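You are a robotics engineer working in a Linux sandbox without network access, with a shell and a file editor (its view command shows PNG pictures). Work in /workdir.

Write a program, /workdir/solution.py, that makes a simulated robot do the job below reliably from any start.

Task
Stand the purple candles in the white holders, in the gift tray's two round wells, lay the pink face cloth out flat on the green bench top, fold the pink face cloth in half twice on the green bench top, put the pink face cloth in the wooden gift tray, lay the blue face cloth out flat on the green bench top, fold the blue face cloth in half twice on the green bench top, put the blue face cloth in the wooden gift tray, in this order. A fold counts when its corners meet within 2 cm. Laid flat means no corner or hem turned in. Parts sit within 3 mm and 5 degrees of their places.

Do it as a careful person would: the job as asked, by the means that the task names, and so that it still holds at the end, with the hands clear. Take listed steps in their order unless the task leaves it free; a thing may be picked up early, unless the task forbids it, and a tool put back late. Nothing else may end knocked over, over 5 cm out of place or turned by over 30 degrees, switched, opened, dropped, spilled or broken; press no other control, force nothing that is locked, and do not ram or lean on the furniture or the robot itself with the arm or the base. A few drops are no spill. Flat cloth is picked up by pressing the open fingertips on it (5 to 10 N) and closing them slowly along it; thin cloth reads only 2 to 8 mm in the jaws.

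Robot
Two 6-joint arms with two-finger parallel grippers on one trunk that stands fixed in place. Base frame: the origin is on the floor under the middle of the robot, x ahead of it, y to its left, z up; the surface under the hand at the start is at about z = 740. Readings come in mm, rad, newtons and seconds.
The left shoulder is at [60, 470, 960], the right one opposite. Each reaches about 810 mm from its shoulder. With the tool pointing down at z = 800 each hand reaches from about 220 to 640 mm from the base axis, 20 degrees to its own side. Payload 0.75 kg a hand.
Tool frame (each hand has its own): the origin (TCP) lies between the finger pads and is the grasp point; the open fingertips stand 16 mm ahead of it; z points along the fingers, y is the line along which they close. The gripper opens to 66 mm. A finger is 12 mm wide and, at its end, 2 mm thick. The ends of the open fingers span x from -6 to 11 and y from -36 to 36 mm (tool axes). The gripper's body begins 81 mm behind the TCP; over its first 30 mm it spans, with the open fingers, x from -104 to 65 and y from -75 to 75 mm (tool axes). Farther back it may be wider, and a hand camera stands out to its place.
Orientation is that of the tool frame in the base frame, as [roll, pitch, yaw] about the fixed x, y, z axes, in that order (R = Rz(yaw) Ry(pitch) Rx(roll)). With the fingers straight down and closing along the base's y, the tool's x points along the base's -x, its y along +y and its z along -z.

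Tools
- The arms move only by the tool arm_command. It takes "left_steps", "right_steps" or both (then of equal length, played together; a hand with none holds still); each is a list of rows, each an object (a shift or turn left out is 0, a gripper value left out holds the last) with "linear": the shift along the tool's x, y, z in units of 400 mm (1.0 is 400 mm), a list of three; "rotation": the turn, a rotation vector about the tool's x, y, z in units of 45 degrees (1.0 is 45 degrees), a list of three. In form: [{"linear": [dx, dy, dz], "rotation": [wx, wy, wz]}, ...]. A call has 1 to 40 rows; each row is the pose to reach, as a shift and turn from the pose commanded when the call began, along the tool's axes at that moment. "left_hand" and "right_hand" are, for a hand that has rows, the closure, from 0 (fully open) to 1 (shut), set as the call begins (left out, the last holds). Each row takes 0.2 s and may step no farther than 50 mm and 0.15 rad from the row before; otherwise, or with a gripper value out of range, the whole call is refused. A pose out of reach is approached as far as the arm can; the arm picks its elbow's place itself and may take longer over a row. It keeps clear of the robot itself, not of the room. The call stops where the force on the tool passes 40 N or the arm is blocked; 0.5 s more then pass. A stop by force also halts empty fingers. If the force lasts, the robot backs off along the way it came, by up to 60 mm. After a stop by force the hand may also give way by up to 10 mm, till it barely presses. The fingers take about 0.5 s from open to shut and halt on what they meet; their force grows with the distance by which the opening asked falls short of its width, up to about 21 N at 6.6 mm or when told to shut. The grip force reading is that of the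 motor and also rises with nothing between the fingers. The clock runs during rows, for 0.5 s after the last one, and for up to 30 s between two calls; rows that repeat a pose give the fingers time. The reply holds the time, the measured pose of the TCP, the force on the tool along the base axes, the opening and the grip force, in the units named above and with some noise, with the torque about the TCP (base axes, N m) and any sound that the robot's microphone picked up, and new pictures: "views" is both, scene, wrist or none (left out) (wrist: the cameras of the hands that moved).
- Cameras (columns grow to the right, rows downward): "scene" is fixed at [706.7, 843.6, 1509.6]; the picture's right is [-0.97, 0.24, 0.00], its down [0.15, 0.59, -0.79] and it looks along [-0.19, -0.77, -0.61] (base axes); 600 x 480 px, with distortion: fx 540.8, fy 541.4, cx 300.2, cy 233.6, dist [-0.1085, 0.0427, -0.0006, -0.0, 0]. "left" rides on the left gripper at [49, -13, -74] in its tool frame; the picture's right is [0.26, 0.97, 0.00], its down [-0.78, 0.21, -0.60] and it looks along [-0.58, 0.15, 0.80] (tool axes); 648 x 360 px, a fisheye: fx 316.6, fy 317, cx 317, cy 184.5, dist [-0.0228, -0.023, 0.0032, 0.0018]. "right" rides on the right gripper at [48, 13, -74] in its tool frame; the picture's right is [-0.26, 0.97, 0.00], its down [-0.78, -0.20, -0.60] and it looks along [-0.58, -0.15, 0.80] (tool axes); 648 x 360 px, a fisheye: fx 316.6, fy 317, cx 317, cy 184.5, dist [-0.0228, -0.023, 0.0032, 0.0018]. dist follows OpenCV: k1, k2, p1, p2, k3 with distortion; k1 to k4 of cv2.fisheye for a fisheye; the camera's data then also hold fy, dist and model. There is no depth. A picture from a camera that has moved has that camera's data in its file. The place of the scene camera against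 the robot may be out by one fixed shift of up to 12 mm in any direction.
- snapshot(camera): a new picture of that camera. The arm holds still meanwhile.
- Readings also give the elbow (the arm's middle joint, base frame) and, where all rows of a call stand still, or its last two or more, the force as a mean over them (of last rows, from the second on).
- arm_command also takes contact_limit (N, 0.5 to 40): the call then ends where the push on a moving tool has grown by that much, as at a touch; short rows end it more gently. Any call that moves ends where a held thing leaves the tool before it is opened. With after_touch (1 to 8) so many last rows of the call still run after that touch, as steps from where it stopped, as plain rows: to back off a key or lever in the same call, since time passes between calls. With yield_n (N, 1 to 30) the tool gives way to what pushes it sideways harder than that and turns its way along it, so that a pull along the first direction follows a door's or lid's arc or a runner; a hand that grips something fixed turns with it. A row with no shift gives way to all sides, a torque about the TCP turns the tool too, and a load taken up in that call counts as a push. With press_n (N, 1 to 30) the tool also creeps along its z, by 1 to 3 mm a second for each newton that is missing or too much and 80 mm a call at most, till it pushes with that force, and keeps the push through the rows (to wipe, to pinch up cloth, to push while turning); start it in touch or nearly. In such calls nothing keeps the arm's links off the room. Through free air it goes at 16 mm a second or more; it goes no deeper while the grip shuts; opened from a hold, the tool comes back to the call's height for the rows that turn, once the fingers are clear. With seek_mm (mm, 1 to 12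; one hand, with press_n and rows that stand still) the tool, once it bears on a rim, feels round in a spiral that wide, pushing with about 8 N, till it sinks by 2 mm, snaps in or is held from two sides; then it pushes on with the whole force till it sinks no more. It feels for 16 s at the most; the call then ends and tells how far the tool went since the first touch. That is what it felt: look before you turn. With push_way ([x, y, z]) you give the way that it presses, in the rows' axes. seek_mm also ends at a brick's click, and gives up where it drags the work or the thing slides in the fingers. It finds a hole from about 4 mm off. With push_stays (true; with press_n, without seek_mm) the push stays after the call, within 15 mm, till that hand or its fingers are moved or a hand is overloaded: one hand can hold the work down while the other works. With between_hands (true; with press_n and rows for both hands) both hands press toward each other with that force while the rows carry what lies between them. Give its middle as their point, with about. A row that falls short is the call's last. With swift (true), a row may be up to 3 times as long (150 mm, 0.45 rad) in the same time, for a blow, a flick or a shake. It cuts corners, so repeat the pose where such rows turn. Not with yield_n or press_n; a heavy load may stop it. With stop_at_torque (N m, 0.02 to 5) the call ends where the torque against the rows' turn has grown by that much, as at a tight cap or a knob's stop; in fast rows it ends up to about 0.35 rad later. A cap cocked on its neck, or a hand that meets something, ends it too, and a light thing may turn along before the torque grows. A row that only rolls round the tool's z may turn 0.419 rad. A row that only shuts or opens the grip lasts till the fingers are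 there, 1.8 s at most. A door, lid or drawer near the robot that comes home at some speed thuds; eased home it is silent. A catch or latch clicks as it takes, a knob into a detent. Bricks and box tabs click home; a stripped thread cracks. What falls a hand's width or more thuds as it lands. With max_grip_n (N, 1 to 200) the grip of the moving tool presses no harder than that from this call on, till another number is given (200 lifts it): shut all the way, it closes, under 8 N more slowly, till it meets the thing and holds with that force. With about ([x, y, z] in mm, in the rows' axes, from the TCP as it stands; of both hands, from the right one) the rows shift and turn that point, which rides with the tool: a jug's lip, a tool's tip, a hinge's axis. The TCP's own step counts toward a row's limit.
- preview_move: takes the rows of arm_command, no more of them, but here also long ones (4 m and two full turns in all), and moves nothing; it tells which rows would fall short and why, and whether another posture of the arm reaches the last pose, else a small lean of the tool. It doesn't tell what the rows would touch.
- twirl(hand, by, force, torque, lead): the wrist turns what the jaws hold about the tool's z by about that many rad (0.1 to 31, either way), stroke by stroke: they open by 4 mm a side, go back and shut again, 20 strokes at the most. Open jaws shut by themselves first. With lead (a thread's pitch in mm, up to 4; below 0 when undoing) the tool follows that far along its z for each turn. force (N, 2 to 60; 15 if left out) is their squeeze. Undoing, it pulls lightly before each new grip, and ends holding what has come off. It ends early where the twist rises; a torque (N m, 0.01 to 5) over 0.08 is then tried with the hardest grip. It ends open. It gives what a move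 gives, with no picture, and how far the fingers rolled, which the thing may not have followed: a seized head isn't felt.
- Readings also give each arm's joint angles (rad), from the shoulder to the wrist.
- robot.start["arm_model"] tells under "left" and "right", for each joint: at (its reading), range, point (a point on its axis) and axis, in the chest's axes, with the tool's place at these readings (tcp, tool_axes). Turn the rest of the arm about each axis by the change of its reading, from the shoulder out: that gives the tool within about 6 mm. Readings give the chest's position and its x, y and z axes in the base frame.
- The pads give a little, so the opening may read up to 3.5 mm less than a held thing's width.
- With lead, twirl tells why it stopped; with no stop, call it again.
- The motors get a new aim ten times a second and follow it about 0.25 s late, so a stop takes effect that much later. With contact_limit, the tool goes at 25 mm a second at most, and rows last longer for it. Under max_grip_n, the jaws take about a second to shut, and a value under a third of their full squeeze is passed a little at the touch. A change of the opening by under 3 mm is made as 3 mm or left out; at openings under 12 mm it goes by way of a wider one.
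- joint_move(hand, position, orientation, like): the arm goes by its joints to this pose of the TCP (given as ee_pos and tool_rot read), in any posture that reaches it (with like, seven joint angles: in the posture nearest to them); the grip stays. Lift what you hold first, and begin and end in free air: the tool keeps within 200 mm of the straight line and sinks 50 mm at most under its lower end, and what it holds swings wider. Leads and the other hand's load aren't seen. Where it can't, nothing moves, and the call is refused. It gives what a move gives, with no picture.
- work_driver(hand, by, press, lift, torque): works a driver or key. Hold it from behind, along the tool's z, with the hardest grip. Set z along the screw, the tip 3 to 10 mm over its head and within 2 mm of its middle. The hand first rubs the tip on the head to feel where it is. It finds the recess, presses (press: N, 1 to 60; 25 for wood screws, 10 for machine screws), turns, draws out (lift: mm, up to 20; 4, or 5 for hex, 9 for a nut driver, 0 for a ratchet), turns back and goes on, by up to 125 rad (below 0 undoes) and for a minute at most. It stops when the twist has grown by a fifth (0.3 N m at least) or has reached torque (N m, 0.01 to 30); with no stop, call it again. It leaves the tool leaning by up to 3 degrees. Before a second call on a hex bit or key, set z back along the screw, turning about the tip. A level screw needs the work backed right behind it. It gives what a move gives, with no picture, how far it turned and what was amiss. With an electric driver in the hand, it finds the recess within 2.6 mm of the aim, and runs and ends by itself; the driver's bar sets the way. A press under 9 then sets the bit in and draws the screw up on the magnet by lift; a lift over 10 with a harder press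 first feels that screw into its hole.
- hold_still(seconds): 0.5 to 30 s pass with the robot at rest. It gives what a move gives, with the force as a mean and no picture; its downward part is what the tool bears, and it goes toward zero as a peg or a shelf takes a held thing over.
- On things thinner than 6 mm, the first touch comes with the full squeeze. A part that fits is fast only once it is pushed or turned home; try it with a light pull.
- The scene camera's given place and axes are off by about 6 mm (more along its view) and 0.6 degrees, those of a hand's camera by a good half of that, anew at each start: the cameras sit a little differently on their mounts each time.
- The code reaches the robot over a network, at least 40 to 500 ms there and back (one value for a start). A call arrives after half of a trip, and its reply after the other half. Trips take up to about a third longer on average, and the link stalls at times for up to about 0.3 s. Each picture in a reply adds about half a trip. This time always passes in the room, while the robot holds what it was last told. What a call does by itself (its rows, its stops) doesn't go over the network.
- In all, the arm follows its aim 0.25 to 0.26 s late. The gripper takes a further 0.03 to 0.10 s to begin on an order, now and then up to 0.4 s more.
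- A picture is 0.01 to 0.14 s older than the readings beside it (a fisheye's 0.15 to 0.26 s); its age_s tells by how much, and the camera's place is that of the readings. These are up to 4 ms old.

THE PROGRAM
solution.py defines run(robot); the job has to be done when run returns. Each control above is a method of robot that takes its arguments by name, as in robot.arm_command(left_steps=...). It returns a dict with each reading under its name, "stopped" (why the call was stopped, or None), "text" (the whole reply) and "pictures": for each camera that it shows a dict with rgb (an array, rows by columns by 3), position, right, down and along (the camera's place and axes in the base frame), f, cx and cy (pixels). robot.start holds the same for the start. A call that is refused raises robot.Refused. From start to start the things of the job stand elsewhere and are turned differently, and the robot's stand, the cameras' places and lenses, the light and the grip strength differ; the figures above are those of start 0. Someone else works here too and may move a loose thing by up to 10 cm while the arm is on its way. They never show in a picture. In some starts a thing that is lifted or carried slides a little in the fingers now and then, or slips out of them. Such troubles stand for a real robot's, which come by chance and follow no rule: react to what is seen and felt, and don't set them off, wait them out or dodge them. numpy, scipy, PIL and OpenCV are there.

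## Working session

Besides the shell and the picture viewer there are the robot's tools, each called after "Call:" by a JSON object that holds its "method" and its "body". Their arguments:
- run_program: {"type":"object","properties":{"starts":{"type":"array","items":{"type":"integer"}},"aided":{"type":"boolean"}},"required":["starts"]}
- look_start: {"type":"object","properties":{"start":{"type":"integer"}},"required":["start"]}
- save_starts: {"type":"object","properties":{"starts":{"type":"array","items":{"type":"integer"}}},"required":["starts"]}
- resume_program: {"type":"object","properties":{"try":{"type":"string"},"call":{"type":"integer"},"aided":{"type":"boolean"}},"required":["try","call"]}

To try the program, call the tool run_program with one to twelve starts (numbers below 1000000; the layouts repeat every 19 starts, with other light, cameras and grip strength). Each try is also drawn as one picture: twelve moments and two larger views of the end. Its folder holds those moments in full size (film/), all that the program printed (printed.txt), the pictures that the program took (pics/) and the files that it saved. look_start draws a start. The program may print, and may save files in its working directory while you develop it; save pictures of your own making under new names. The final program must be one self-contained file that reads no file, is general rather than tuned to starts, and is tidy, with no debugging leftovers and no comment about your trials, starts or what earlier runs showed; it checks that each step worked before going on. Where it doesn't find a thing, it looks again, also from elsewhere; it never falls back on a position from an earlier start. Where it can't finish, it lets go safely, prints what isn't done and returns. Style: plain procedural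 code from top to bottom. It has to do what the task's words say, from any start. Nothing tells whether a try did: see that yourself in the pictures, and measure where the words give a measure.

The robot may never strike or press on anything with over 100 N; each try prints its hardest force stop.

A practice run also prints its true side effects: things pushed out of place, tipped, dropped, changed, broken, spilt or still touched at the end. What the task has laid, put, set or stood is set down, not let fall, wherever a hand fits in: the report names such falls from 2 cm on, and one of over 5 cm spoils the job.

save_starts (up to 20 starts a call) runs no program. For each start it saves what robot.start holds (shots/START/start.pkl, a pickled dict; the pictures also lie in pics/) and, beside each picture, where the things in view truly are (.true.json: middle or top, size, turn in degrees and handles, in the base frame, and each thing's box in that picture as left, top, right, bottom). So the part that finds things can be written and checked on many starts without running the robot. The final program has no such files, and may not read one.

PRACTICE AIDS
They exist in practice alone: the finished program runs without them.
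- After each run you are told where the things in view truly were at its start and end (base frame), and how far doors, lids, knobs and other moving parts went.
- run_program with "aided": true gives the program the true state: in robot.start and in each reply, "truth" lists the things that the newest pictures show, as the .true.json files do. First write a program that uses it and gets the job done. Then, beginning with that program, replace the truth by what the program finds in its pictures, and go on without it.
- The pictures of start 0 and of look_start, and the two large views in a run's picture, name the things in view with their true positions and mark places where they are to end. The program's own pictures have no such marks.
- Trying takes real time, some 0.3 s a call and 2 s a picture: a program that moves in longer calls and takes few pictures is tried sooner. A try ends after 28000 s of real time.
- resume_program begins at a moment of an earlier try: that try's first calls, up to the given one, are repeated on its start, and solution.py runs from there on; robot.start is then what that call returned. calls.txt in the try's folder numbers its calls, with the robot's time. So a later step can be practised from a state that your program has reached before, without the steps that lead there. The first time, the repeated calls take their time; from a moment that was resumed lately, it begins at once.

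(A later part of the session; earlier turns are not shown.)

```bash
cd /workdir/dev; grep -h 'EXC\|GAVE\|Error\|CANDLES\|calibrated' ../runs/038*/dbg.txt | cut -c1-190; python3 vs2.py 038
```

```text
[6 18s] calibrated [-0.3 -0.2  0.  -0.1  1.3  0.6  0.1] [ 1.5  1.5 -0. ] [-0.4 -0.   0.   0.2  0.9 -0.7 -3. ] [-1.3 -1.2  0.1 13.9  1.  -0. ] cost 6.6
[107 196s] CANDLES DONE
[6 18s] calibrated [ 0.2 -0.3 -0.   0.   0.1 -3.1  2.6] [-9.7  3.  -0.3] [ 1.5  0.5 -0.   0.1 -4.9  0.3 -1.4] [ 1.6  3.6  0.7  4.2 11.3  0. ] cost 30.7
[115 206s] CANDLES DONE
[6 20s] calibrated [-0.1 -0.1  0.  -0.   0.1  0.1  2.2] [-0.3  0.  -0. ] [ 0.1  0.  -0.  -0.  -0.1  0.1 -0.5] [  0.3   0.1  -0.1   2.6 -19.2  -0. ] cost 5.9
[120 268s] CANDLES DONE
[6 18s] calibrated [-0.3 -0.2  0.  -0.   1.  -0.5  1.7] [-1.9  0.9 -0. ] [-0.8 -0.  -0.  -0.   2.5 -0.7 -2.5] [ -2.   -1.4   0.1  14.3 -15.5  -0. ] cost 10.2
[114 207s] CANDLES DONE
[6 17s] calibrated [ 0.1 -0.2  0.  -0.1  0.7 -1.1 -0.7] [-4.   3.  -0.1] [ 0.9  0.1 -0.   0.1 -3.5  0.1  0.9] [ 0.7  2.8 -0.1  1.1  5.5 -0. ] cost 10.5
[104 183s] CANDLES DONE
[6 18s] calibrated [ 0.1 -0.  -0.  -0.1  0.2  1.1 -0.7] [ 2.7  0.8 -0. ] [-0.6 -0.1  0.   0.2  1.7 -0.9 -1.8] [-1.1 -2.1  0.1 -3.7 12.3 -0. ] cost 5.8
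[115 203s] CANDLES DONE
[6 18s] calibrated [-1.5 -0.   0.  -0.   3.1  2.5  1.9] [ 8.3 -2.6  0.3] [-0.6  0.1 -0.   0.   1.6 -0.7  1.2] [ -3.2  -0.4   1.1  -1.2 -10.3  -0. ] cost 21.0
[101 189s] CANDLES DONE
[6 20s] calibrated [-0.3  0.   0.  -0.1  1.1 -0.  -2.2] [ 0.4 -0.2  0.1] [-0.7 -0.5  0.  -0.3  1.5 -2.7  4. ] [-10.4  -0.7   1.2   9.  -10.3  -0. ] cost 28.1
[87 190s] CANDLES DONE
[6 17s] calibrated [-0.7 -0.3  0.  -0.   3.1 -1.5 -0.4] [-4.2  3.5 -0.1] [ 2.   0.1 -0.  -0.1 -6.3 -0.6 -0.9] [-3.4  3.5  0.3 13.5  0.8 -0. ] cost 23.8
[91 153s] CANDLES DONE
[6 17s] calibrated [-0.7 -0.2 -0.  -0.1  2.3 -1.   0.5] [-2.7  1.6  0. ] [-0.7 -0.2  0.   0.   1.7 -2.3 -1.4] [-7.5 -1.8  0.5 23.4 20.1 -0. ] cost 21.1
[144 238s] CANDLES DONE
[6 17s] calibrated [ 0.1 -0.1  0.  -0.1 -0.8  1.7  0.4] [ 4.5 -1.6  0.2] [-0.2  0.1  0.   0.1  0.4  0.1 -0.8] [ 0.8 -0.4  0.1 -1.5 -4.9 -0. ] cost 8.1
[124 221s] CANDLES DONE
[6 18s] calibrated [-1.1 -0.4  0.  -0.1  4.7  0.1  6.2] [-0.2  5.5 -0.3] [-0.1  0.3  0.  -0.   1.1  2.5 -1.9] [ 9.2 -1.5  0.7  1.1 21.7 -0. ] cost 32.7
[85 149s] CANDLES DONE
 25 257 p sl15 4.1 2.4 g[28,24]  F1 L   3,-12 R  19, -4 | w6.2  16,-11   3, -1   3,  3 (19)
 30 184 p sl15 4.0 3.6 6.9 g[42,25]  F1 L  31, -1 R   2, 10 | w5.9   3, 11  42,-15  12,  8 (46)
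 30 432 b sl15 4.0 3.3 g[23,22]  F1 L  -4,-15 R   2, -5 | w5.6   2, -5   0, -1   9, 12 (18)
 32 187 p sl15 3.6 4.2 g[22,26]  F1 L   3, -4 R   2, 11 | w9.8  -1,  9   9, -8  -1,  9 (19)
 32 274 b sl15 4.2 4.8 g[26,24]  F1 L  -3, -6 R  -6, 12 | w9.0  -7, 10   9, -6   0, 14 (22)
 32 378 b sl15 4.5 4.2 g[25,24]  F1 L   1,-11 R  -1,  2 | w7.6  -3,  0  -5,  3  -2, 10 (10)
 34 188 p sl15 4.7 8.6 g[24,21]  F1 L   2, -8 R  -8,  8 | w6.6  -7,  6  -2, -3  -3, 14 (17)
 34 376 b sl15 4.7 4.3 g[25,26]  F1 L   0, -9 R  -4,  3 | w6.6  -5,  1  -9, -1  -7, 14 (15)
 34 460 b sl15 4.7 3.5 g[24,28]  F1 L   3, -8 R  -2,  0 | w6.2  -4, -1  -4, -2   1, 13 (15)
 36 159 p sl15 3.8 3.8 g[26,26]  F1 L   2, -4 R  -4, 11 | w4.5  -5,  5  -9,-12  -7,  4 (17)
 36 333 b sl15 3.1 3.8 g[25,24]  F1 L   8, -4 R  -2,  9 | w5.9  -6,  6  -1,-15  -7,  0 (21)
 36 417 b sl15 4.2 4.2 g[38,24]  F1 L  -5, -1 R  -5,  9 | w9.1 -11,  7  -3, -3   1, 12 (15)
 37 280 p sl15 3.0 2.5 3.0 5.3 g[24,28]  F1 L   1, -9 R   3,  4 | w7.4   2,  2  16, -6   6,  9 (18)
 37 411 p sl15 3.9 3.0 g[28,22]  F1 L   8,-10 R   5, -4 | w6.7   5,  3  16,-12   4,  7 (22)
 37 488 b sl15 4.4 3.7
 39 218 p sl15 4.6 4.3 g[24,25]  F1 L   2, -7 R  -1,  3 | w6.5  -3,  2  -2,  2  -7, 20 (21)
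 40 286 p sl15 3.1 2.6 g[22,26]  F1 L   5, -8 R  14, -2 | w6.1  14, -5  13,-12   3,  1 (17)
 42 200 p sl15 4.0 4.3 g[27,26]  F1 L  -6,-12 R  -2, -1 | w8.5  -2, -4  -3,  5   0,  7 (11)
 42 464 b sl15 4.0 4.3 g[22,26]  F1 L  -5,-12 R   4,  0 | w6.3  -2, -3  -9,  2  -1,  5 (9)
 50 127 p sl15 4.2 3.4 g[27,23]  F1 L   1, -5 R  -5,  3 | w5.6  -4,  2  -2,-13  -1,  0 (15)
 50 287 b sl15 2.9 3.8 g[25,25]  F1 L   4, -4 R  -6,  5 | w7.4  -7,  5   1,-15  -3,  3 (21)
 50 415 b sl15 2.6 4.3 g[21,28]  F1 L   0, -1 R -13,  3 | w8.0 -14,  6 -10,-10  -7, 11 (21)
 25 184 p sl25 3.8 3.0 g[25,30]  F1 L   1,-16 R  10,  3 | w6.2  12, -4   7,  2   8,  9 (13)
 25 355 b sl25 3.5 3.2 g[27,27]  F1 L   2,-15 R  13,  5 | w5.7  12,  1   6,  0   3, 10 (12)
 25 440 b sl25 3.2 3.0 g[18,28]  F1 L   5,-18 R  12,  2 | w5.7  13, -4  10, -5   3,  7 (14)
 30 261 p sl25 4.3 4.0 g[23,24]  F1 L   1, -6 R  -4, 10 | w6.6  -5,  5  -1, -3  -4, 11 (14)
 30 336 b sl25 3.6 4.3 g[21,24]  F1 L  -1,-20 R  -5, 10 | w5.6  -6,  8   6,  4   9, 17 (19)
 34 300 p sl25 4.3 3.1 g[25,22]  F1 L  -3,-10 R  -3,  3 | w7.0  -2, -1  -8,  6  -2, 10 (11)
 35 169 p sl25 4.0 3.6 g[19,23]  F1 L   1,-19 R   4,  6 | w8.0   6, -1   1,  0  -5, -1 (11)
 35 243 p sl25 2.8 4.0 g[24,18]  F1 L   2,-21 R   3,  7 | w8.8   0,  5   5,  1   0,  0 (6)
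 35 363 b sl25 4.0 4.4 g[23,26]  F1 L   1,-16 R   2,  2 | w4.8   3, -3  -7,  0  -9, 15 (21)
 35 436 b sl25 4.0 2.8 g[23,23]  F1 L   4,-20 R   7, 12 | w6.8  15, -2   0,  8  -1,  6 (18)
 36 256 p sl25 4.2 3.8 g[27,23]  F1 L   1, -7 R  -4, 12 | w5.6  -5,  3 -13,-11  -9,  0 (17)
 38 141 p sl25 3.1 4.0 g[19,25]  F1 L  -2,-21 R   4,  5 | w7.1   6, -1   8,  9   8, 12 (14)
 38 299 p sl25 4.0 3.4 g[25,29]  F1 L  -9,-16 R  13, -5 | w6.7  10,-10  -7,  2   5,  4 (20)
 39 134 p sl25 4.1 3.8 g[26,25]  F1 L  -2, -7 R  -3, 13 | w6.0  -5,  8  -9,  1  -6, 11 (12)
 39 294 b sl25 3.6 2.6 g[25,20]  F1 L   1, -6 R  -7, 10 | w5.8  -4,  3 -10,  3  -9, 18 (20)
 39 393 b sl25 3.8 4.3 g[24,23]  F1 L  -8,-13 R  -7,  8 | w4.6  -4,  2 -13,  6  -7, 12 (14)
 39 495 b sl25 3.6 2.9 g[24,22]  F1 L   1, -8 R  -8, 10 | w5.5  -9,  7 -12,  1 -11, 14 (17)
 42 327 p sl25 3.8 4.0 g[24,24]  F1 L  -7,-15 R   1,  6 | w7.6   0,  0  -1,  3   4,  9 (9)
 50 211 p sl25 3.8 2.9 g[24,34]  F1 L  -2,-16 R   2,  3 | w6.6   5, -4   4,  3  10,  3 (10)
 50 360 b sl25 3.0 3.8 6.6 g[26,25]  F1 L  11, -4 R  -8, 14 | w7.7 -12, 12 -23,  1 -25, 27 (36)

 25 209 D g  9 d0.90 u0.65 (13) z 3.4 d35.3 l-0.20 w16.5 lw13.2 z [44, 63, 72, 75] (21) folds3(18)
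 34 325 D g  9 d0.90 u0.65 (11) z 1.9 d31.9 l-0.20 w14.0 lw12.9 z [45, 50, 70, 86] (37) folds3(18)
 34 401 D g  9 d0.90 u0.65 (15) z 2.1 d31.2 l-0.20 w12.5 lw 9.8 z [54, 63, 71, 74] (27) folds3(18)
 35 388 D g  9 d0.90 u0.65 (21) z 3.9 d33.4 l-0.20 w14.8 lw14.4 z [43, 53, 67, 77] (32) folds3(26)
 36 184 D g  9 d0.90 u0.65 (17) z 1.0 d31.7 l-0.20 w10.5 lw10.1 z [54, 56, 52, 84] (23) folds3(19)
 38 166 D g  9 d0.90 u0.65 (14) z 6.7 d33.2 l-0.20 w14.7 lw13.4 z [36, 42, 71, 76] (26) folds3(15) STOP173
 39 319 D g  9 d0.90 u0.65 (20) z 3.9 d34.8 l-0.20 w12.0 lw11.5 z [36, 57, 65, 71] (36) folds3(22)
 39 520 D g  9 d0.90 u0.65 (17) z 4.0 d30.7 l-0.20 w12.0 lw 9.1 z [51, 55, 65, 71] (25) folds3(25)
 50 312 D g  9 d0.90 u0.65 (21) z-3.2 d31.9 l-0.20 w11.7 lw 9.1 z [52, 57, 87, 79] (20) folds3(22)
 32 212 D g200 d0.90 u0.65 (19) z 1.5 d36.0 l-0.10 w 9.2 lw 8.4 z [55, 61, 77, 81] (18) folds3(19) STOP218
 34 213 D g200 d0.90 u0.65 (17) z 2.1 d34.1 l-0.20 w 9.0 lw 8.2 z [48, 51, 63, 70] (21) folds3(16)
 36 358 D g200 d0.90 u0.65 (21) z 1.0 d32.2 l-0.20 w 8.8 lw 8.4 z [47, 51, 50, 63] (30) folds3(21)
 36 442 D g200 d0.90 u0.65 (15) z 0.7 d33.4 l-0.20 w 8.4 lw 7.7 z [51, 61, 75, 73] (26) folds3(18)
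 39 243 D g200 d0.90 u0.65 (21) z 3.8 d32.2 l-0.20 w11.3 lw10.6 z [43, 49, 67, 74] (37) folds3(24)
 32 299 E g  9 d0.90 u0.65 (22) z 1.1 d46.4 l-0.05 w14.0 lw12.6 z [39, 59, 78, 75] (21) folds3(24) STOP305
 34 485 E g  9 d0.90 u0.65 (15) z 1.8 d45.8 l-0.20 w15.2 lw13.7 z [41, 45, 56, 79] (27) folds3(16)
 35 268 E g  9 d0.90 u0.65 ( 6) z 4.6 d43.4 l-0.05 w15.2 lw13.6 z [37, 46, 74, 87] (19) folds3(9)
 38 324 E g  9 d0.90 u0.65 (20) z 6.3 d44.4 l-0.15 w15.1 lw13.4 z [32, 39, 60, 76] (34) folds3(20)
 39 418 E g  9 d0.90 u0.65 (14) z 3.3 d41.6 l-0.20 w14.4 lw13.7 z [51, 54, 80, 87] (23) folds3(16)
 42 352 E g  9 d0.90 u0.65 ( 9) z 0.5 d45.6 l-0.05 w14.9 lw13.5 z [40, 43, 74, 81] (21) folds3(14)
 30 286 E g200 d0.90 u0.65 (14) z 0.2 d44.9 l-0.20 w 8.6 lw 8.2 z [45, 51, 64, 71] (24) folds3(16)
 35 461 E g200 d0.90 u0.65 (18) z 3.6 d46.5 l-0.20 w 8.4 lw 8.0 z [41, 45, 45, 60] (27) folds3(24)
 37 305 E g200 d0.90 u0.65 (18) z 7.3 d41.9 l-0.10 w 2.3 lw 2.3 z [3, 14, 18, 58] (40) folds3(260)
 50 236 E g200 d0.90 u0.65 (10) z-3.5 d45.8 l-0.20 w10.7 lw10.6 z [42, 44, 85, 90] (9) folds3(16)
 25 380 K g  9 d0.90 u0.65 (12) z 3.2 d49.7 l-0.20 w13.5 lw13.2 z [43, 50, 61, 90] (18) folds3(17)
 25 465 K g  9 d0.90 u0.65 (14) z 3.2 d49.4 l-0.20 w14.6 lw13.8 z [33, 38, 44, 72] (14) folds3(18)
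 30 361 K g  9 d0.90 u0.65 (19) z 0.5 d47.7 l-0.20 w11.6 lw11.6 z [40, 78, 83, 89] (24) folds3(17)
 30 457 K g  9 d0.90 u0.65 (18) z 0.1 d48.6 l-0.20 w14.5 lw13.2 z [35, 37, 60, 74] (22) folds3(16)
 32 403 K g  9 d0.90 u0.65 (10) z 1.9 d48.1 l-0.20 w13.7 lw12.9 z [39, 42, 68, 82] (22) folds3(15)
 40 311 K g  9 d0.90 u0.65 (17) z 2.4 d49.3 l-0.05 w11.9 lw10.0 z [42, 62, 73, 78] (19) folds3(18)
 50 152 K g  9 d0.90 u0.65 (15) z-3.2 d50.1 l-0.20 w10.2 lw 9.4 z [51, 54, 53, 78] (22) folds3(22)
 50 440 K g  9 d0.90 u0.65 (21) z-3.4 d52.3 l-0.20 w 9.4 lw 9.0 z [39, 46, 69, 65] (26) folds3(36)
 25 282 K g200 d0.90 u0.65 (19) z 3.1 d50.9 l-0.20 w10.0 lw 9.7 z [33, 39, 72, 81] (27) folds3(21)
 35 194 K g200 d0.90 u0.65 (11) z 2.8 d51.0 l-0.05 w11.2 lw11.2 z [40, 46, 52, 71] (21) folds3(14)
 36 281 K g200 d0.90 u0.65 (17) z 0.6 d50.1 l-0.15 w 7.7 lw 7.3 z [49, 52, 44, 84] (14) folds3(26)
 37 436 K g200 d0.90 u0.65 (22) z 1.6 d50.6 l-0.20 w 9.7 lw 9.2 z [49, 55, 70, 74] (30) folds3(27)
 39 159 K g200 d0.90 u0.65 (12) z 3.8 d52.0 l-0.20 w11.0 lw10.8 z [29, 39, 39, 71] (12) folds3(14)
 42 225 K g200 d0.90 u0.65 (11) z 0.8 d48.8 l-0.05 w11.0 lw10.6 z [38, 39, 70, 85] (22) folds3(19)
 42 489 K g200 d0.90 u0.65 ( 9) z 1.5 d48.2 l-0.20 w11.5 lw11.0 z [43, 48, 64, 90] (15) folds3(14)
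```

```bash
cd /workdir/dev; cat t38.py; echo ------; cat t36.py; echo -----; cat t40.py
```

```text
from vs2 import *
from t3 import load as loadlog, restore, reply_of
from off import *
np.set_printoptions(precision=1, suppress=True, linewidth=220)
F,S=load.__globals__['load'](sys.argv[1]) if False else __import__('vs2').load(sys.argv[1])
def nums(s): return np.array([float(v) for v in re.findall(r'-?\d+\.?\d*',s)])
X=[]; cache={}
for e in F:
    if 'folds1' not in e or 'down' not in e: continue
    lines=[l for l in open('../runs/'+e['run']+'/dbg.txt') if e['n']<=int(l[1:].split()[0])<=e['N']['folds1']] 
    g=nums([l for l in lines if '] goals' in l][-1].split('goals')[1]); t=nums([l for l in lines if 'taut tips' in l][-1].split('tips')[1])
    L=cache.setdefault(e['run'],loadlog('../runs/'+e['run'])); restore(L[e['N']['arc']]); take_readings(L[e['N']['down']])
    for i,(h,top,low) in enumerate((('left',2,3),('right',1,0))):
        goal=g[2*i:2*i+2]; taut=t[3*i:3*i+3]; tip=tip_of(rig[h]['pose']); gath=g[4+i]
        c=e['folds1']; err=(c[top]-c[low])[:2]
        want=goal+[gath-1.5+3.5*SIDE[h],-SIDE[h]*17-6]
        row=np.r_[err,tip[:2]-want,tip[2]-740,goal-e['arc'][low,:2],tip[:2]-c[top,:2],gath,e['pw'][-2+i],(c[low]-e['arc'][low])[:2],c[top,2],(e['down'][top]-c[top])]
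        X.append(np.r_[i,row])
        print(e['run'][9:].rjust(3),h[0],'err',err,'track',row[2:5],'sight',row[5:7],'tip-top',row[7:9],'g',gath,'w',row[10],'lowmove',row[11:13],'z',row[13],'down-final',row[14:])
X=np.array(X)
for i in (0,1):
    Y=X[X[:,0]==i][:,1:]; np.set_printoptions(precision=1); print(Y.mean(0)); print(Y.std(0)); np.set_printoptions(precision=2); print(np.corrcoef(Y.T)[:2])
------
from vs2 import *
import json
np.set_printoptions(precision=1, suppress=True, linewidth=200)
F,S=load(sys.argv[1])
def nums(s): return np.array([float(v) for v in re.findall(r'-?\d+\.?\d*',s)])
X=[]
for e in F:
    if 'folds2' not in e: continue
    lines=[l for l in open('../runs/'+e['run']+'/dbg.txt') if e['n']<=int(l[1:].split()[0])<=e['N']['folds2']] 
    f2=[l for l in lines if 'fold 2 at' in l][-1]; v=nums(f2.split('fold 2 at')[1]); tip,edge=v[:3],v[4:6]
    tl=[l for l in lines if '] tail' in l][-1]; v=nums(tl.split('tail')[1]); tip0=v[3:6]
    c=e['folds2']; d=e['dragged']; c1=e['folds1']
    own=np.r_[c[[2,3],0].min()-c[[0,1],0].min(), c[3,1]-c[[0,1],1].min()]
    tail=c[[0,1],:2].min(0)
    top=np.r_[c[[2,3],0].min(),c[3,1]]
    print(e['run'][9:].rjust(3),e['n'],'own',own,'tip-edge',tip[:2]-edge,'z %.0f'%(tip[2]-740),'edge-true',edge-tail,'tip-top',tip[:2]-top,'drag: tip-nl',tip0-np.r_[d[3,:2],740],'nlz',d[3,2],'dep',e['depth'],'w',e['w'],'tailmove',tail-d[[0,1],:2].min(0),'z',c[:,2], f2.split()[-1])
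    X.append(np.r_[own,tip[:2]-edge,edge-tail,tip[:2]-top,tip[2],e['depth'],e['w'],c[3,2],(c1[2]-c1[3])[:2]])
X=np.array(X); print(X.mean(0)); print(X.std(0)); np.set_printoptions(precision=2); print(np.corrcoef(X.T)[:2])
-----
from vs2 import *
np.set_printoptions(precision=1, suppress=True, linewidth=200)
F,S=load(sys.argv[1])
cen=lambda c:(c[:,:2]-c[:,:2].mean(0)).ravel()
R=[]
for e in S:
    e['first']=any(f['run']==e['run'] and 'folds2' in f and np.all(f['folds2']==e['before']) for f in F)
    if 'lifted' not in e or e['lifted'][:,2].min()<20 or spread(e['before'])>33: continue
    k='folds2' if 'folds2' in e else 'folds3' if 'folds3' in e else None
    if k is None: continue
    e['tray']=k=='folds3'; e['after']=e[k]; e['d']=cen(e[k])-cen(e['before'])
    if spread(e[k])>60: continue
    R.append(e)
def st(name,L):
    if not L: return
    D=np.array([e['d'] for e in L]); print('%-12s n%2d'%(name,len(L)),'mean',D.mean(0),'sd',D.std(0),'rms sd %.1f'%np.sqrt(D.var(0).mean()),'dspread %.1f'%np.mean([spread(e['after'])-spread(e['before']) for e in L]))
st('all',R); st('first',[e for e in R if e['first']]); st('later bench',[e for e in R if not e['first'] and not e['tray']]); st('tray',[e for e in R if e['tray']])
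for k in ('s3','grip3','down','up'):
    for v in sorted({e['V'][k] for e in R}): st('%s %s'%(k,v),[e for e in R if e['V'][k]==v])
for s in 'DEK':
    for g in (9,200): st('%s %d'%(s,g),[e for e in R if e['V']['s3']==s and e['V']['grip3']==g])
for e in R:
    if e['first'] or e['tray']:
        V=e['V']; print(e['run'][9:],e['n'],'T' if e['tray'] else 'F',V['s3'],int(V['grip3']),V['down'],V['up'],'|',' '.join('%3d,%3d'%tuple(p) for p in cen(e['before']).reshape(4,2)),'|',' '.join('%3d,%3d'%tuple(p) for p in e['d'].reshape(4,2)),'| z',e['after'][:,2].astype(int).tolist(),int(spread(e['before'])),int(spread(e['after'])))
```

```bash
cd /workdir/dev; sed -i 's/gath-1.5+3.5\*SIDE\[h\],-SIDE\[h\]\*17-6/gath-3+5*SIDE[h],-SIDE[h]*(17+e["V"]["slack"])-6/' t38.py; python3 t38.py 038 | sed 's/  */ /g' | sort -s -k2,2 | cut -c1-150
```

```text
[ 0.3 5.2 3.8 -4.2 13.3 -1.1 3.1 19.4 24.6 24.8 4. -0.3 -0. 16.8 21.5 8.2 3.3]
 [ 0.34 1. -0.11 -0.09 -0.01 0.03 0.06 -0.02 -0.48 0.51 0.08 -0.06 -0.05 0. 0.18 -0.44 -0.03]]
[[ 1. 0.34 -0.05 -0.06 -0.09 0.54 0.48 -0.47 -0.04 0.44 -0.19 0.16 -0.05 -0.12 -0.37 0.03 0.16]
[[ 1. -0.53 0.31 -0.13 -0.02 0.63 0.08 -0.61 0.51 0.29 -0.42 0.22 0.05 -0.19 -0.64 0.41 0.14]
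 [-0.53 1. -0.13 0.18 0.11 -0.39 0.15 0.25 -0.42 -0.27 0.35 -0.09 -0.16 0.55 0.27 -0.33 -0.43]]
[ 1.2 -10.4 5.1 5.1 14. -2.7 -2.4 27.4 -29.7 24.9 3.8 0.8 -0.1 16.5 29.5 -13.4 2.8]
[6.3 5.8 3.2 2.9 1.1 3.7 1.7 6.7 6.4 4.1 0.5 3.5 1.4 3.2 6.5 6.3 8.7]
[ 7. 5.2 2.5 2.1 1.1 2.9 2.8 7.5 6.2 2.8 1.2 4.4 1.5 4.4 7.7 6.8 10.5]
 25 l err [ 1. -16.] track [ 8.3 8.7 13.3] sight [0.2 0.1] tip-top [ 35.5 -21.2] g 25.0 w 3.8 lowmove [-1. -2.] z 16.0 down-final [37. -5. -4.]
 25 l err [ 3. -12.] track [ 7.8 10. 14.3] sight [-0.3 -1.1] tip-top [ 35.5 -15.1] g 28.0 w 4.1 lowmove [-1. -2.] z 16.0 down-final [38. 1. 3.]
 25 l err [ 2. -15.] track [ 6. 7.1 15.6] sight [-5.2 -2.1] tip-top [ 27.8 -28. ] g 27.0 w 3.5 lowmove [0. 0.] z 13.0 down-final [ 28. -15. 18.]
 25 l err [ 5. -18.] track [13.9 10.6 10.3] sight [-0.5 0.1] tip-top [ 19.4 -20.3] g 18.0 w 3.2 lowmove [9. 1.] z 11.0 down-final [19. -4. 13.]
 30 l err [31. -1.] track [ 1.8 2.9 14.8] sight [13.8 2.9] tip-top [ 24.6 -32.2] g 42.0 w 3.6 lowmove [4. 1.] z 14.0 down-final [ 32. -14. 3.]
 30 l err [ 1. -6.] track [ 4. 3.2 15.3] sight [-6.2 -2.2] tip-top [ 20.8 -42. ] g 23.0 w 4.3 lowmove [1. 1.] z 16.0 down-final [ 25. -28. 1.]
 30 l err [ -1. -20.] track [ 5.3 3.5 16.6] sight [-2. 0.6] tip-top [ 27.3 -23.9] g 21.0 w 3.6 lowmove [0. 0.] z 10.0 down-final [ 26. -11. 21.]
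 30 l err [ -4. -15.] track [ 3.8 4.9 14.4] sight [-4.4 -1.4] tip-top [ 26.4 -20.5] g 23.0 w 4.0 lowmove [2. 1.] z 21.0 down-final [29. -6. -7.]
 32 l err [ 3. -4.] track [ 4.2 1.8 14.9] sight [-2.8 -0.3] tip-top [ 24.4 -30.5] g 22.0 w 3.6 lowmove [-2. -2.] z 19.0 down-final [ 28. -11. -1.]
 32 l err [-3. -6.] track [ 0.8 4.7 14.1] sight [-6.4 -0.5] tip-top [ 26.4 -28.8] g 26.0 w 4.2 lowmove [-1. 1.] z 15.0 down-final [ 27. -17. 10.]
 32 l err [ 1. -11.] track [ 6.4 7.5 14.2] sight [-1.2 -1. ] tip-top [ 29.2 -21.5] g 25.0 w 4.5 lowmove [2. 1.] z 19.0 down-final [29. -6. -5.]
 34 l err [ 2. -8.] track [ 3.1 1.6 14.7] sight [-0.6 -0.3] tip-top [ 27.5 -27.7] g 24.0 w 4.7 lowmove [-1. -1.] z 21.0 down-final [ 29. -10. -4.]
 34 l err [ -3. -10.] track [ 7.5 4.4 14. ] sight [-1.1 -1.6] tip-top [ 39.4 -35.2] g 25.0 w 4.3 lowmove [-3. 0.] z 19.0 down-final [ 40. -21. -4.]
 34 l err [ 0. -9.] track [ 7.2 3.9 14.2] sight [-1.5 -0.6] tip-top [ 33.7 -25.7] g 25.0 w 4.7 lowmove [-1. 0.] z 17.0 down-final [33. -9. -3.]
 34 l err [ 3. -8.] track [ 7.2 4.6 12.8] sight [-0.9 -0.4] tip-top [ 29.3 -20.8] g 24.0 w 4.7 lowmove [ 0. -5.] z 20.0 down-final [30. -5. -6.]
 35 l err [ 1. -19.] track [ 6.3 6.5 13.6] sight [-7.8 -3.7] tip-top [ 19.5 -25.2] g 19.0 w 4.0 lowmove [-1. -1.] z 16.0 down-final [21. -8. 11.]
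 35 l err [ 2. -21.] track [ 5.8 4.6 14.5] sight [-5.1 -3.1] tip-top [ 24.7 -24.5] g 24.0 w 2.8 lowmove [ 0. -1.] z 16.0 down-final [26. -7. 14.]
 35 l err [ 1. -16.] track [ 4.1 2.3 14. ] sight [-4.7 -3.3] tip-top [ 17.4 -35. ] g 23.0 w 4.0 lowmove [6. 2.] z 23.0 down-final [ 21. -19. -10.]
 35 l err [ 4. -20.] track [-0.1 -2. 12.8] sight [-5.2 -3. ] tip-top [ 16.7 -33. ] g 23.0 w 4.0 lowmove [-1. 0.] z 19.0 down-final [ 21. -16. -7.]
 36 l err [ 2. -4.] track [ 3.5 2.8 13.8] sight [-7.9 -4. ] tip-top [ 22.6 -35.2] g 26.0 w 3.8 lowmove [-1. 0.] z 19.0 down-final [ 28. -19. -4.]
 36 l err [ 1. -7.] track [ 7.6 4.2 14.4] sight [-5. -2.6] tip-top [ 23.6 -41.4] g 27.0 w 4.2 lowmove [7. 2.] z 20.0 down-final [ 27. -24. -4.]
 36 l err [ 8. -4.] track [ 3.3 3.9 12.8] sight [-4.2 -2. ] tip-top [ 21.1 -33.1] g 25.0 w 3.1 lowmove [-3. 1.] z 12.0 down-final [ 25. -15. 16.]
 36 l err [-5. -1.] track [ 0.6 -1.3 15. ] sight [-6.4 -2.3] tip-top [ 40.2 -41.6] g 38.0 w 4.2 lowmove [-1. 1.] z 15.0 down-final [ 46. -26. 7.]
 37 l err [ 1. -9.] track [ 5.4 6.2 12.5] sight [ 1. -4.8] tip-top [ 34.4 -26.6] g 24.0 w 3.0 lowmove [-3. -1.] z 16.0 down-final [30. -7. 10.]
 37 l err [ 8. -10.] track [-0.8 2.7 12.9] sight [ 3.5 -1.9] tip-top [ 23.7 -28.2] g 28.0 w 3.9 lowmove [1. 1.] z 23.0 down-final [ 24. -11. -5.]
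 38 l err [ -2. -21.] track [ 3.4 4.2 16.1] sight [-0.2 -3.8] tip-top [ 28.2 -26.6] g 19.0 w 3.1 lowmove [-2. 0.] z 15.0 down-final [ 27. -11. 5.]
 38 l err [ -9. -16.] track [13.2 10. 13.8] sight [-2.3 -3.9] tip-top [ 38.9 -28.9] g 25.0 w 4.0 lowmove [8. 3.] z 16.0 down-final [ 38. -13. -2.]
 39 l err [-2. -7.] track [ 3. 3.7 13.6] sight [-3.7 -3.8] tip-top [ 30.3 -40.1] g 26.0 w 4.1 lowmove [-1. -1.] z 15.0 down-final [ 32. -22. 1.]
 39 l err [ 2. -7.] track [ 6. 6.7 14.8] sight [-1.6 -4. ] tip-top [ 29.4 -27.3] g 24.0 w 4.6 lowmove [-1. -1.] z 11.0 down-final [ 31. -12. 16.]
 39 l err [ 1. -6.] track [ 4.4 3.8 14.8] sight [-0.7 -2.6] tip-top [ 31.7 -39.8] g 25.0 w 3.6 lowmove [-2. -1.] z 18.0 down-final [ 40. -21. -3.]
 39 l err [ -8. -13.] track [ 4.8 6.1 14.9] sight [-3.9 -4.4] tip-top [ 35.9 -33.3] g 24.0 w 3.8 lowmove [-1. 0.] z 18.0 down-final [ 37. -17. 0.]
 39 l err [ 1. -8.] track [ 3. 7. 12.2] sight [-1.7 -4.4] tip-top [ 31.3 -35.4] g 24.0 w 3.6 lowmove [-5. -2.] z 18.0 down-final [ 35. -18. -4.]
 40 l err [ 5. -8.] track [ 7.6 5.3 13.4] sight [-1.9 -3.9] tip-top [ 23.7 -29.6] g 22.0 w 3.1 lowmove [1. 1.] z 14.0 down-final [ 21. -14. 20.]
 42 l err [ -6. -12.] track [ 1.8 3.6 12.9] sight [-2.8 -4.7] tip-top [ 27. -28.1] g 27.0 w 4.0 lowmove [7. 1.] z 16.0 down-final [ 29. -13. -3.]
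 42 l err [ -7. -15.] track [ 0.5 5.2 14.2] sight [-1.4 -3.6] tip-top [ 32.1 -31.4] g 24.0 w 3.8 lowmove [0. 0.] z 16.0 down-final [ 37. -12. -2.]
 42 l err [ -5. -12.] track [ 1.1 2.4 13.4] sight [-1.3 -2.2] tip-top [ 27.8 -25.8] g 22.0 w 4.0 lowmove [1. 0.] z 20.0 down-final [31. -8. -8.]
 50 l err [ 1. -5.] track [ 5.7 6.5 14.8] sight [-5.5 -3.7] tip-top [ 28.2 -29.2] g 27.0 w 4.2 lowmove [ 0. -1.] z 19.0 down-final [ 32. -14. -1.]
 50 l err [ -2. -16.] track [ 7. 8.3 13.6] sight [-3.9 -2.9] tip-top [ 32.1 -26.6] g 24.0 w 3.8 lowmove [-1. 0.] z 14.0 down-final [ 32. -12. 7.]
 50 l err [ 4. -4.] track [ 7.8 8.1 13.3] sight [-7.7 -4. ] tip-top [ 15.1 -29.9] g 25.0 w 2.9 lowmove [8. 0.] z 9.0 down-final [ 19. -13. 21.]
 50 l err [11. -4.] track [ 7.3 7.8 13.8] sight [-5.9 -3. ] tip-top [ 9.4 -39.2] g 26.0 w 3.8 lowmove [9. 0.] z 17.0 down-final [ 16. -23. 1.]
 50 l err [ 0. -1.] track [11.1 11.4 13.3] sight [-6.2 -3.5] tip-top [ 29.9 -29.1] g 21.0 w 2.6 lowmove [-2. 0.] z 15.0 down-final [ 34. -13. 5.]
 25 r err [10. 3.] track [ 4.1 -5. 11.5] sight [2.7 1.6] tip-top [ 7.8 30.6] g 30.0 w 3.0 lowmove [11. -1.] z 10.0 down-final [ 8. 30. 19.]
 25 r err [19. -4.] track [ 5.5 -6.5 10.2] sight [2.9 2.1] tip-top [-2.6 27.6] g 24.0 w 2.4 lowmove [ 8. -2.] z 17.0 down-final [ 1. 10. -6.]
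 25 r err [13. 5.] track [ 3.1 -1. 14.4] sight [3.1 0.5] tip-top [13.2 29.5] g 27.0 w 3.2 lowmove [-1. 1.] z 17.0 down-final [16. 14. 4.]
 25 r err [12. 2.] track [ 5.5 -7.3 12.5] sight [2. 3.7] tip-top [16.5 31.4] g 28.0 w 3.0 lowmove [-1. -1.] z 12.0 down-final [18. 13. 16.]
 30 r err [ 2. 10.] track [ 5.5 -6.5 12.4] sight [-3.6 4.3] tip-top [20.9 11.8] g 25.0 w 6.9 lowmove [-4. 2.] z 16.0 down-final [22. -2. 5.]
 30 r err [-4. 10.] track [ 3.2 -5. 14.2] sight [-2.2 1.8] tip-top [22. 21.8] g 24.0 w 4.0 lowmove [-1. 1.] z 19.0 down-final [25. 5. -4.]
 30 r err [-5. 10.] track [-0.4 -3.6 13.4] sight [-3. 2.2] tip-top [18.6 24.6] g 24.0 w 4.3 lowmove [-1. 0.] z 21.0 down-final [22. 9. -4.]
 30 r err [ 2. -5.] track [ 3. -4.4 12.8] sight [-1. 0.5] tip-top [16. 26.1] g 22.0 w 3.3 lowmove [-2. 1.] z 8.0 down-final [18. 10. 24.]
 32 r err [ 2. 11.] track [ 5.2 -2.9 14.7] sight [0.7 5.3] tip-top [22.9 17.4] g 26.0 w 4.2 lowmove [-1. 0.] z 21.0 down-final [27. -2. -5.]
 32 r err [-6. 12.] track [ 5.2 -5.2 13.7] sight [-2. 9.7] tip-top [27.2 17.5] g 24.0 w 4.8 lowmove [-2. 1.] z 18.0 down-final [26. 5. 8.]
 32 r err [-1. 2.] track [ 0. -2. 14.2] sight [-0.5 4.4] tip-top [18.5 26.4] g 24.0 w 4.2 lowmove [-2. 0.] z 19.0 down-final [23. 10. 0.]
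 34 r err [-8. 8.] track [ 3. -2.4 13.5] sight [-3.2 5.4] tip-top [23.8 21. ] g 21.0 w 8.6 lowmove [-3. 0.] z 16.0 down-final [28. 3. 8.]
 34 r err [-3. 3.] track [ 2.3 -2.5 14.5] sight [-1. 4.4] tip-top [18.3 33.9] g 22.0 w 3.1 lowmove [0. 1.] z 12.0 down-final [19. 22. 23.]
 34 r err [-4. 3.] track [ 0.6 -0.5 13.2] sight [-3.1 4. ] tip-top [22.5 26.5] g 26.0 w 4.3 lowmove [-3. 0.] z 17.0 down-final [27. 8. -3.]
 34 r err [-2. 0.] track [-0.6 0.4 12.9] sight [-3. 4.2] tip-top [ 7.4 34.6] g 28.0 w 3.5 lowmove [11. -4.] z 8.0 down-final [ 9. 13. 17.]
 35 r err [4. 6.] track [ 6.3 -6.1 13.1] sight [-2.8 3. ] tip-top [11.5 26.9] g 23.0 w 3.6 lowmove [3. 0.] z 20.0 down-final [13. 11. -5.]
 35 r err [3. 7.] track [ 6.3 -5.7 13.4] sight [-0.2 2. ] tip-top [20.1 28.3] g 18.0 w 4.0 lowmove [-7. -3.] z 21.0 down-final [21. 13. -6.]
 35 r err [2. 2.] track [ 4.9 -3.6 15.1] sight [-0.9 4.6] tip-top [21. 34.] g 26.0 w 4.4 lowmove [-1. 1.] z 18.0 down-final [23. 15. -1.]
 35 r err [ 7. 12.] track [ 5.2 0.9 15.6] sight [-2. 3.6] tip-top [15.2 29.5] g 23.0 w 2.8 lowmove [-4. -1.] z 13.0 down-final [13. 9. 14.]
 36 r err [-4. 11.] track [ 0.9 -3.9 13.4] sight [0.6 9. ] tip-top [25.5 20.1] g 26.0 w 3.8 lowmove [-2. 0.] z 21.0 down-final [27. 3. -8.]
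 36 r err [-4. 12.] track [-3. -0.7 14.1] sight [-2.7 4.7] tip-top [16.3 28. ] g 23.0 w 3.8 lowmove [-3. 0.] z 24.0 down-final [19. 12. -9.]
 36 r err [-2. 9.] track [ 4.2 -5.4 13.1] sight [0.2 8.7] tip-top [24.4 20.3] g 24.0 w 3.8 lowmove [-2. 0.] z 21.0 down-final [25. 3. -6.]
 36 r err [-5. 9.] track [ 3.2 -3.4 14.9] sight [0.8 2.2] tip-top [26. 15.8] g 24.0 w 4.2 lowmove [-1. 0.] z 25.0 down-final [26. -3. -9.]
 37 r err [3. 4.] track [ 2.3 -4.8 12.1] sight [2.8 7.4] tip-top [22.1 26.6] g 28.0 w 5.3 lowmove [ 0. -2.] z 17.0 down-final [23. 9. 14.]
 37 r err [ 5. -4.] track [ 6.2 -4.4 14. ] sight [2.2 6.5] tip-top [19.4 31.1] g 22.0 w 3.0 lowmove [-2. 1.] z 12.0 down-final [12. 5. 16.]
 38 r err [4. 5.] track [ 3.7 -4.1 12.7] sight [4.4 3.8] tip-top [17.1 29.7] g 25.0 w 4.0 lowmove [4. 1.] z 15.0 down-final [17. 13. -5.]
 38 r err [13. -5.] track [ 2.9 -6.4 13.7] sight [5.6 4.1] tip-top [12.5 35.7] g 29.0 w 3.4 lowmove [4. 3.] z 17.0 down-final [22. 19. -3.]
 39 r err [-3. 13.] track [ 3.1 -3.1 12.8] sight [-4.6 2.7] tip-top [15.5 24.6] g 25.0 w 3.8 lowmove [ 3. -2.] z 21.0 down-final [25. 5. -8.]
 39 r err [-1. 3.] track [ 4.5 -4.2 13. ] sight [-4.9 2.5] tip-top [16.6 23.3] g 25.0 w 4.3 lowmove [ 1. -2.] z 19.0 down-final [22. 7. -2.]
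 39 r err [-7. 10.] track [ 3.5 -3.3 11.7] sight [-6.2 3.6] tip-top [ 9.3 28.3] g 20.0 w 2.6 lowmove [ 7. -2.] z 20.0 down-final [11. 12. 4.]
 39 r err [-7. 8.] track [ 1.4 -3.3 13.1] sight [-4. 1.8] tip-top [19.4 27.5] g 23.0 w 4.3 lowmove [ 0. -1.] z 16.0 down-final [25. 8. -2.]
 39 r err [-8. 10.] track [ 7.4 -8.3 12.5] sight [-3.6 2.5] tip-top [16.8 23.2] g 22.0 w 2.9 lowmove [ 9. -3.] z 17.0 down-final [20. 4. -4.]
 40 r err [14. -2.] track [ 9.9 -5.3 14. ] sight [3.2 3.6] tip-top [19.1 25.3] g 26.0 w 2.6 lowmove [-2. 1.] z 17.0 down-final [17. 2. 5.]
 42 r err [-2. -1.] track [ 4.3 -7.5 14.5] sight [-4.4 1.3] tip-top [28.9 19.8] g 26.0 w 4.3 lowmove [-9. 1.] z 10.0 down-final [30. 13. 21.]
 42 r err [1. 6.] track [ 7.9 -7.3 13.5] sight [-5.5 1.3] tip-top [19.4 23. ] g 24.0 w 4.0 lowmove [-2. 1.] z 20.0 down-final [21. 9. -6.]
 42 r err [4. 0.] track [ 6.1 -5.7 13.2] sight [-5. 2.9] tip-top [18.1 22.2] g 26.0 w 4.3 lowmove [-3. 1.] z 22.0 down-final [21. 3. -5.]
 50 r err [-5. 3.] track [ 1.3 -3.2 13. ] sight [-0.7 -2.5] tip-top [21.6 17.3] g 23.0 w 3.4 lowmove [-1. 0.] z 8.0 down-final [22. 0. 23.]
 50 r err [2. 3.] track [ 0.9 -2.6 13.1] sight [-0.8 -2.4] tip-top [26.1 27. ] g 34.0 w 2.9 lowmove [-2. 1.] z 12.0 down-final [28. 16. 22.]
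 50 r err [-6. 5.] track [ 5.3 -6.6 12. ] sight [-1.7 -1.6] tip-top [28.6 10.8] g 25.0 w 3.8 lowmove [-2. 2.] z 14.0 down-final [30. -2. 2.]
 50 r err [-8. 14.] track [ 4.6 -4.8 11.6] sight [-1.7 -1.5] tip-top [28.9 14.7] g 25.0 w 6.6 lowmove [-1. 1.] z 23.0 down-final [30. 3. -7.]
 50 r err [-13. 3.] track [ 6. -5.4 12.1] sight [-1.3 -1.9] tip-top [44.7 14.7] g 28.0 w 4.3 lowmove [-7. 1.] z 16.0 down-final [48. -1. 0.]
```

```bash
cd /workdir/dev; python3 t36.py 038 | sed 's/  */ /g; s/drag:.*dep/dep/' | cut -c1-190
```

```text
 25 184 own [ 7. 13.] tip-edge [50.4 19.9] z 34 edge-true [-1.4 11.8] tip-top [42. 18.7] dep 19.2 w 6.2 tailmove [ 0. -3.] z [ 7. 10. 21. 31.] False
 25 257 own [ 3. 14.] tip-edge [50.2 19. ] z 36 edge-true [-1.8 16.4] tip-top [45.4 21.4] dep 14.4 w 6.2 tailmove [ 0. -2.] z [ 4. 12. 16. 26.] False
 25 355 own [ 3. 10.] tip-edge [50. 20.8] z 36 edge-true [-4.2 2.1] tip-top [42.8 12.9] dep 15.1 w 5.7 tailmove [0. 1.] z [ 8. 10. 18. 22.] False
 25 440 own [ 3. 11.] tip-edge [49.9 18.4] z 39 edge-true [-3.8 8.9] tip-top [43.1 16.3] dep 17.1 w 5.7 tailmove [ 0. -1.] z [ 8. 8. 15. 22.] False
 30 184 own [12. 8.] tip-edge [48.9 23.4] z 36 edge-true [-1.9 5.3] tip-top [35. 20.7] dep 15.7 w 5.9 tailmove [0. 0.] z [ 4. 12. 25. 19.] False
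 30 261 own [ 1. 11.] tip-edge [48.6 24. ] z 35 edge-true [-2.2 7.7] tip-top [45.4 20.7] dep 15.3 w 6.6 tailmove [-2. 0.] z [ 3. 9. 18. 27.] False
 30 336 own [12. 17.] tip-edge [47.6 25.1] z 37 edge-true [2. 5.9] tip-top [37.6 14. ] dep 15.3 w 5.6 tailmove [-2. 0.] z [ 5. 15. 17. 27.] False
 30 432 own [ 0. 17.] tip-edge [46.9 25.4] z 36 edge-true [-3. 7.7] tip-top [43.9 16.1] dep 16.5 w 5.6 tailmove [1. 0.] z [ 3. 7. 13. 24.] False
 32 187 own [0. 9.] tip-edge [49.1 25.4] z 37 edge-true [1.5 6.3] tip-top [50.6 22.7] dep 16.5 w 9.8 tailmove [0. 1.] z [ 6. 15. 16. 23.] False
 32 274 own [ 7. 14.] tip-edge [47.8 28.8] z 34 edge-true [8.7 6.5] tip-top [49.5 21.3] dep 15.9 w 9.0 tailmove [-1. 0.] z [ 6. 7. 15. 22.] False
 32 378 own [-2. 10.] tip-edge [49.4 24.2] z 34 edge-true [1.3 7.7] tip-top [52.7 21.9] dep 13.4 w 7.6 tailmove [-3. 0.] z [ 3. 12. 16. 28.] False
 34 188 own [ 4. 14.] tip-edge [48.2 23.7] z 37 edge-true [6.5 6.8] tip-top [50.7 16.5] dep 16.2 w 6.6 tailmove [0. 0.] z [ 3. 8. 15. 26.] False
 34 300 own [-6. 11.] tip-edge [52.3 15.8] z 36 edge-true [-3.2 16.4] tip-top [55.1 21.2] dep 15.4 w 7.0 tailmove [ 1. -5.] z [ 4. 10. 13. 26.] False
 34 376 own [-4. 14.] tip-edge [50.2 21.9] z 36 edge-true [-2.3 7.8] tip-top [51.9 15.7] dep 15.6 w 6.6 tailmove [-1. 1.] z [ 3. 9. 16. 27.] False
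 34 460 own [ 0. 14.] tip-edge [50.2 18.7] z 37 edge-true [-1.2 10.1] tip-top [49. 14.8] dep 16.2 w 6.2 tailmove [0. 0.] z [ 3. 8. 19. 31.] False
 35 169 own [-5. 0.] tip-edge [48.8 25.3] z 36 edge-true [-2.4 -7.7] tip-top [51.4 17.6] dep 15.9 w 8.0 tailmove [-1. 0.] z [ 8. 11. 18. 23.] False
 35 243 own [0. 0.] tip-edge [50.8 21.3] z 36 edge-true [-6.9 -3.9] tip-top [43.9 17.4] dep 15.9 w 8.8 tailmove [ 0. -1.] z [ 3. 13. 17. 29.] False
 35 363 own [-9. 18.] tip-edge [51.9 20.6] z 38 edge-true [-11.6 4.2] tip-top [49.3 6.8] dep 15.0 w 4.8 tailmove [ 6. -12.] z [ 3. 9. 10. 24.] False
 35 436 own [-1. 8.] tip-edge [50.8 19. ] z 36 edge-true [-2.9 2.1] tip-top [48.9 13.1] dep 17.0 w 6.8 tailmove [ 0. -4.] z [ 7. 9. 13. 25.] False
 36 159 own [-4. 4.] tip-edge [50.6 20.4] z 37 edge-true [-5.3 -3.8] tip-top [49.3 12.6] dep 15.3 w 4.5 tailmove [-1. -3.] z [ 5. 9. 13. 21.] False
 36 256 own [-8. 0.] tip-edge [50.3 18.6] z 36 edge-true [-8.9 -6.6] tip-top [49.4 12. ] dep 14.3 w 5.6 tailmove [-2. 0.] z [ 3. 8. 12. 24.] False
 36 333 own [-1. 0.] tip-edge [48.9 23.2] z 36 edge-true [-5.6 -4.6] tip-top [44.3 18.6] dep 13.3 w 5.9 tailmove [-4. 1.] z [ 3. 11. 11. 24.] False
 36 417 own [ 8. 12.] tip-edge [50.2 22. ] z 36 edge-true [7. 3.1] tip-top [49.2 13.1] dep 15.3 w 9.1 tailmove [-4. 1.] z [ 3. 10. 20. 22.] True
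 37 280 own [6. 9.] tip-edge [47.3 28.9] z 36 edge-true [5.7 3.6] tip-top [47. 23.5] dep 14.5 w 7.4 tailmove [1. 1.] z [ 3. 14. 18. 27.] False
 37 411 own [4. 7.] tip-edge [45.2 27.3] z 35 edge-true [6.9 1.4] tip-top [48.1 21.7] dep 15.0 w 6.7 tailmove [0. 1.] z [ 5. 10. 17. 27.] False
 38 141 own [ 8. 13.] tip-edge [47.6 25.3] z 36 edge-true [5. 6.6] tip-top [44.6 18.9] dep 14.9 w 7.1 tailmove [0. 0.] z [ 7. 12. 19. 26.] False
 38 299 own [-7. 14.] tip-edge [47.7 26.6] z 36 edge-true [ 3.5 15. ] tip-top [58.2 27.6] dep 14.7 w 6.7 tailmove [0. 1.] z [ 3. 11. 15. 25.] False
 39 134 own [-4. 11.] tip-edge [49. 19.9] z 35 edge-true [-0.3 7.6] tip-top [52.7 16.5] dep 14.4 w 6.0 tailmove [-3. 1.] z [ 4. 10. 16. 23.] False
 39 218 own [-4. 20.] tip-edge [49. 20.1] z 36 edge-true [-5.4 12.8] tip-top [47.6 12.9] dep 15.2 w 6.5 tailmove [-2. -1.] z [ 6. 12. 21. 25.] False
 39 294 own [-6. 18.] tip-edge [49. 21.] z 35 edge-true [-9. 11.2] tip-top [46. 14.2] dep 16.0 w 5.8 tailmove [1. 0.] z [ 3. 9. 14. 26.] False
 39 393 own [-9. 12.] tip-edge [48.6 24.3] z 37 edge-true [-6.3 4.2] tip-top [51.3 16.5] dep 16.0 w 4.6 tailmove [1. 0.] z [ 3. 10. 15. 21.] False
 39 495 own [-3. 14.] tip-edge [50.6 17.6] z 35 edge-true [-4.2 11.4] tip-top [49.4 15. ] dep 13.5 w 5.5 tailmove [-2. 0.] z [ 3. 10. 16. 24.] False
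 40 286 own [3. 6.] tip-edge [49.7 21.8] z 36 edge-true [0.2 5.3] tip-top [46.9 21.1] dep 14.5 w 6.1 tailmove [-1. -1.] z [ 3. 13. 20. 26.] True
 42 200 own [-1. 11.] tip-edge [54. 17.8] z 36 edge-true [-3.2 14.6] tip-top [51.8 21.4] dep 14.6 w 8.5 tailmove [ 0. -4.] z [ 3. 9. 21. 26.] False
 42 327 own [-1. 9.] tip-edge [46.1 23.6] z 35 edge-true [-2.9 8.8] tip-top [44.2 23.4] dep 14.4 w 7.6 tailmove [-1. 0.] z [ 7. 13. 20. 28.] False
 42 464 own [-7. 8.] tip-edge [50.6 19.5] z 36 edge-true [-2.7 10.2] tip-top [54.9 21.7] dep 14.6 w 6.3 tailmove [-2. -1.] z [ 3. 11. 16. 28.] False
 50 127 own [2. 0.] tip-edge [47.2 22.6] z 37 edge-true [-5.3 1.3] tip-top [39.9 23.9] dep 14.1 w 5.6 tailmove [1. 1.] z [ 3. 8. 12. 25.] False
 50 211 own [4. 7.] tip-edge [48.6 24.6] z 36 edge-true [-3.3 3.1] tip-top [41.3 20.7] dep 14.7 w 6.6 tailmove [ 0. -4.] z [ 3. 10. 20. 30.] False
 50 287 own [4. 3.] tip-edge [50.4 22.5] z 34 edge-true [-4.9 2.3] tip-top [41.5 21.8] dep 17.3 w 7.4 tailmove [0. 1.] z [ 3. 10. 20. 26.] False
 50 360 own [-13. 27.] tip-edge [48.9 18.6] z 36 edge-true [-6.8 7. ] tip-top [55.1 -1.4] dep 16.5 w 7.7 tailmove [-5. 0.] z [ 5. 8. 11. 19.] False
 50 415 own [ 4. 11.] tip-edge [51.6 14.9] z 36 edge-true [-8.7 12.2] tip-top [38.9 16.1] dep 14.7 w 8.0 tailmove [-1. -8.] z [ 3. 11. 14. 22.] False
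[ 0. 10.5 49.3 22. -2. 6.1 47.3 17.6 775.9 15.4 6.7 25. 1.2 -10.4]
[5.7 5.8 1.7 3.3 4.7 5.8 5.1 5.1 1. 1.1 1.2 2.9 6.3 5.8]
[[ 1. -0.14 -0.25 0.33 0.55 -0.01 -0.7 0.36 -0.14 0.13 0.2 0.15 0.27 -0. ]
 [-0.14 1. -0.03 -0.11 0.07 0.66 0.22 -0.45 0.07 0.22 -0.06 -0.11 -0.1 -0.01]]
```

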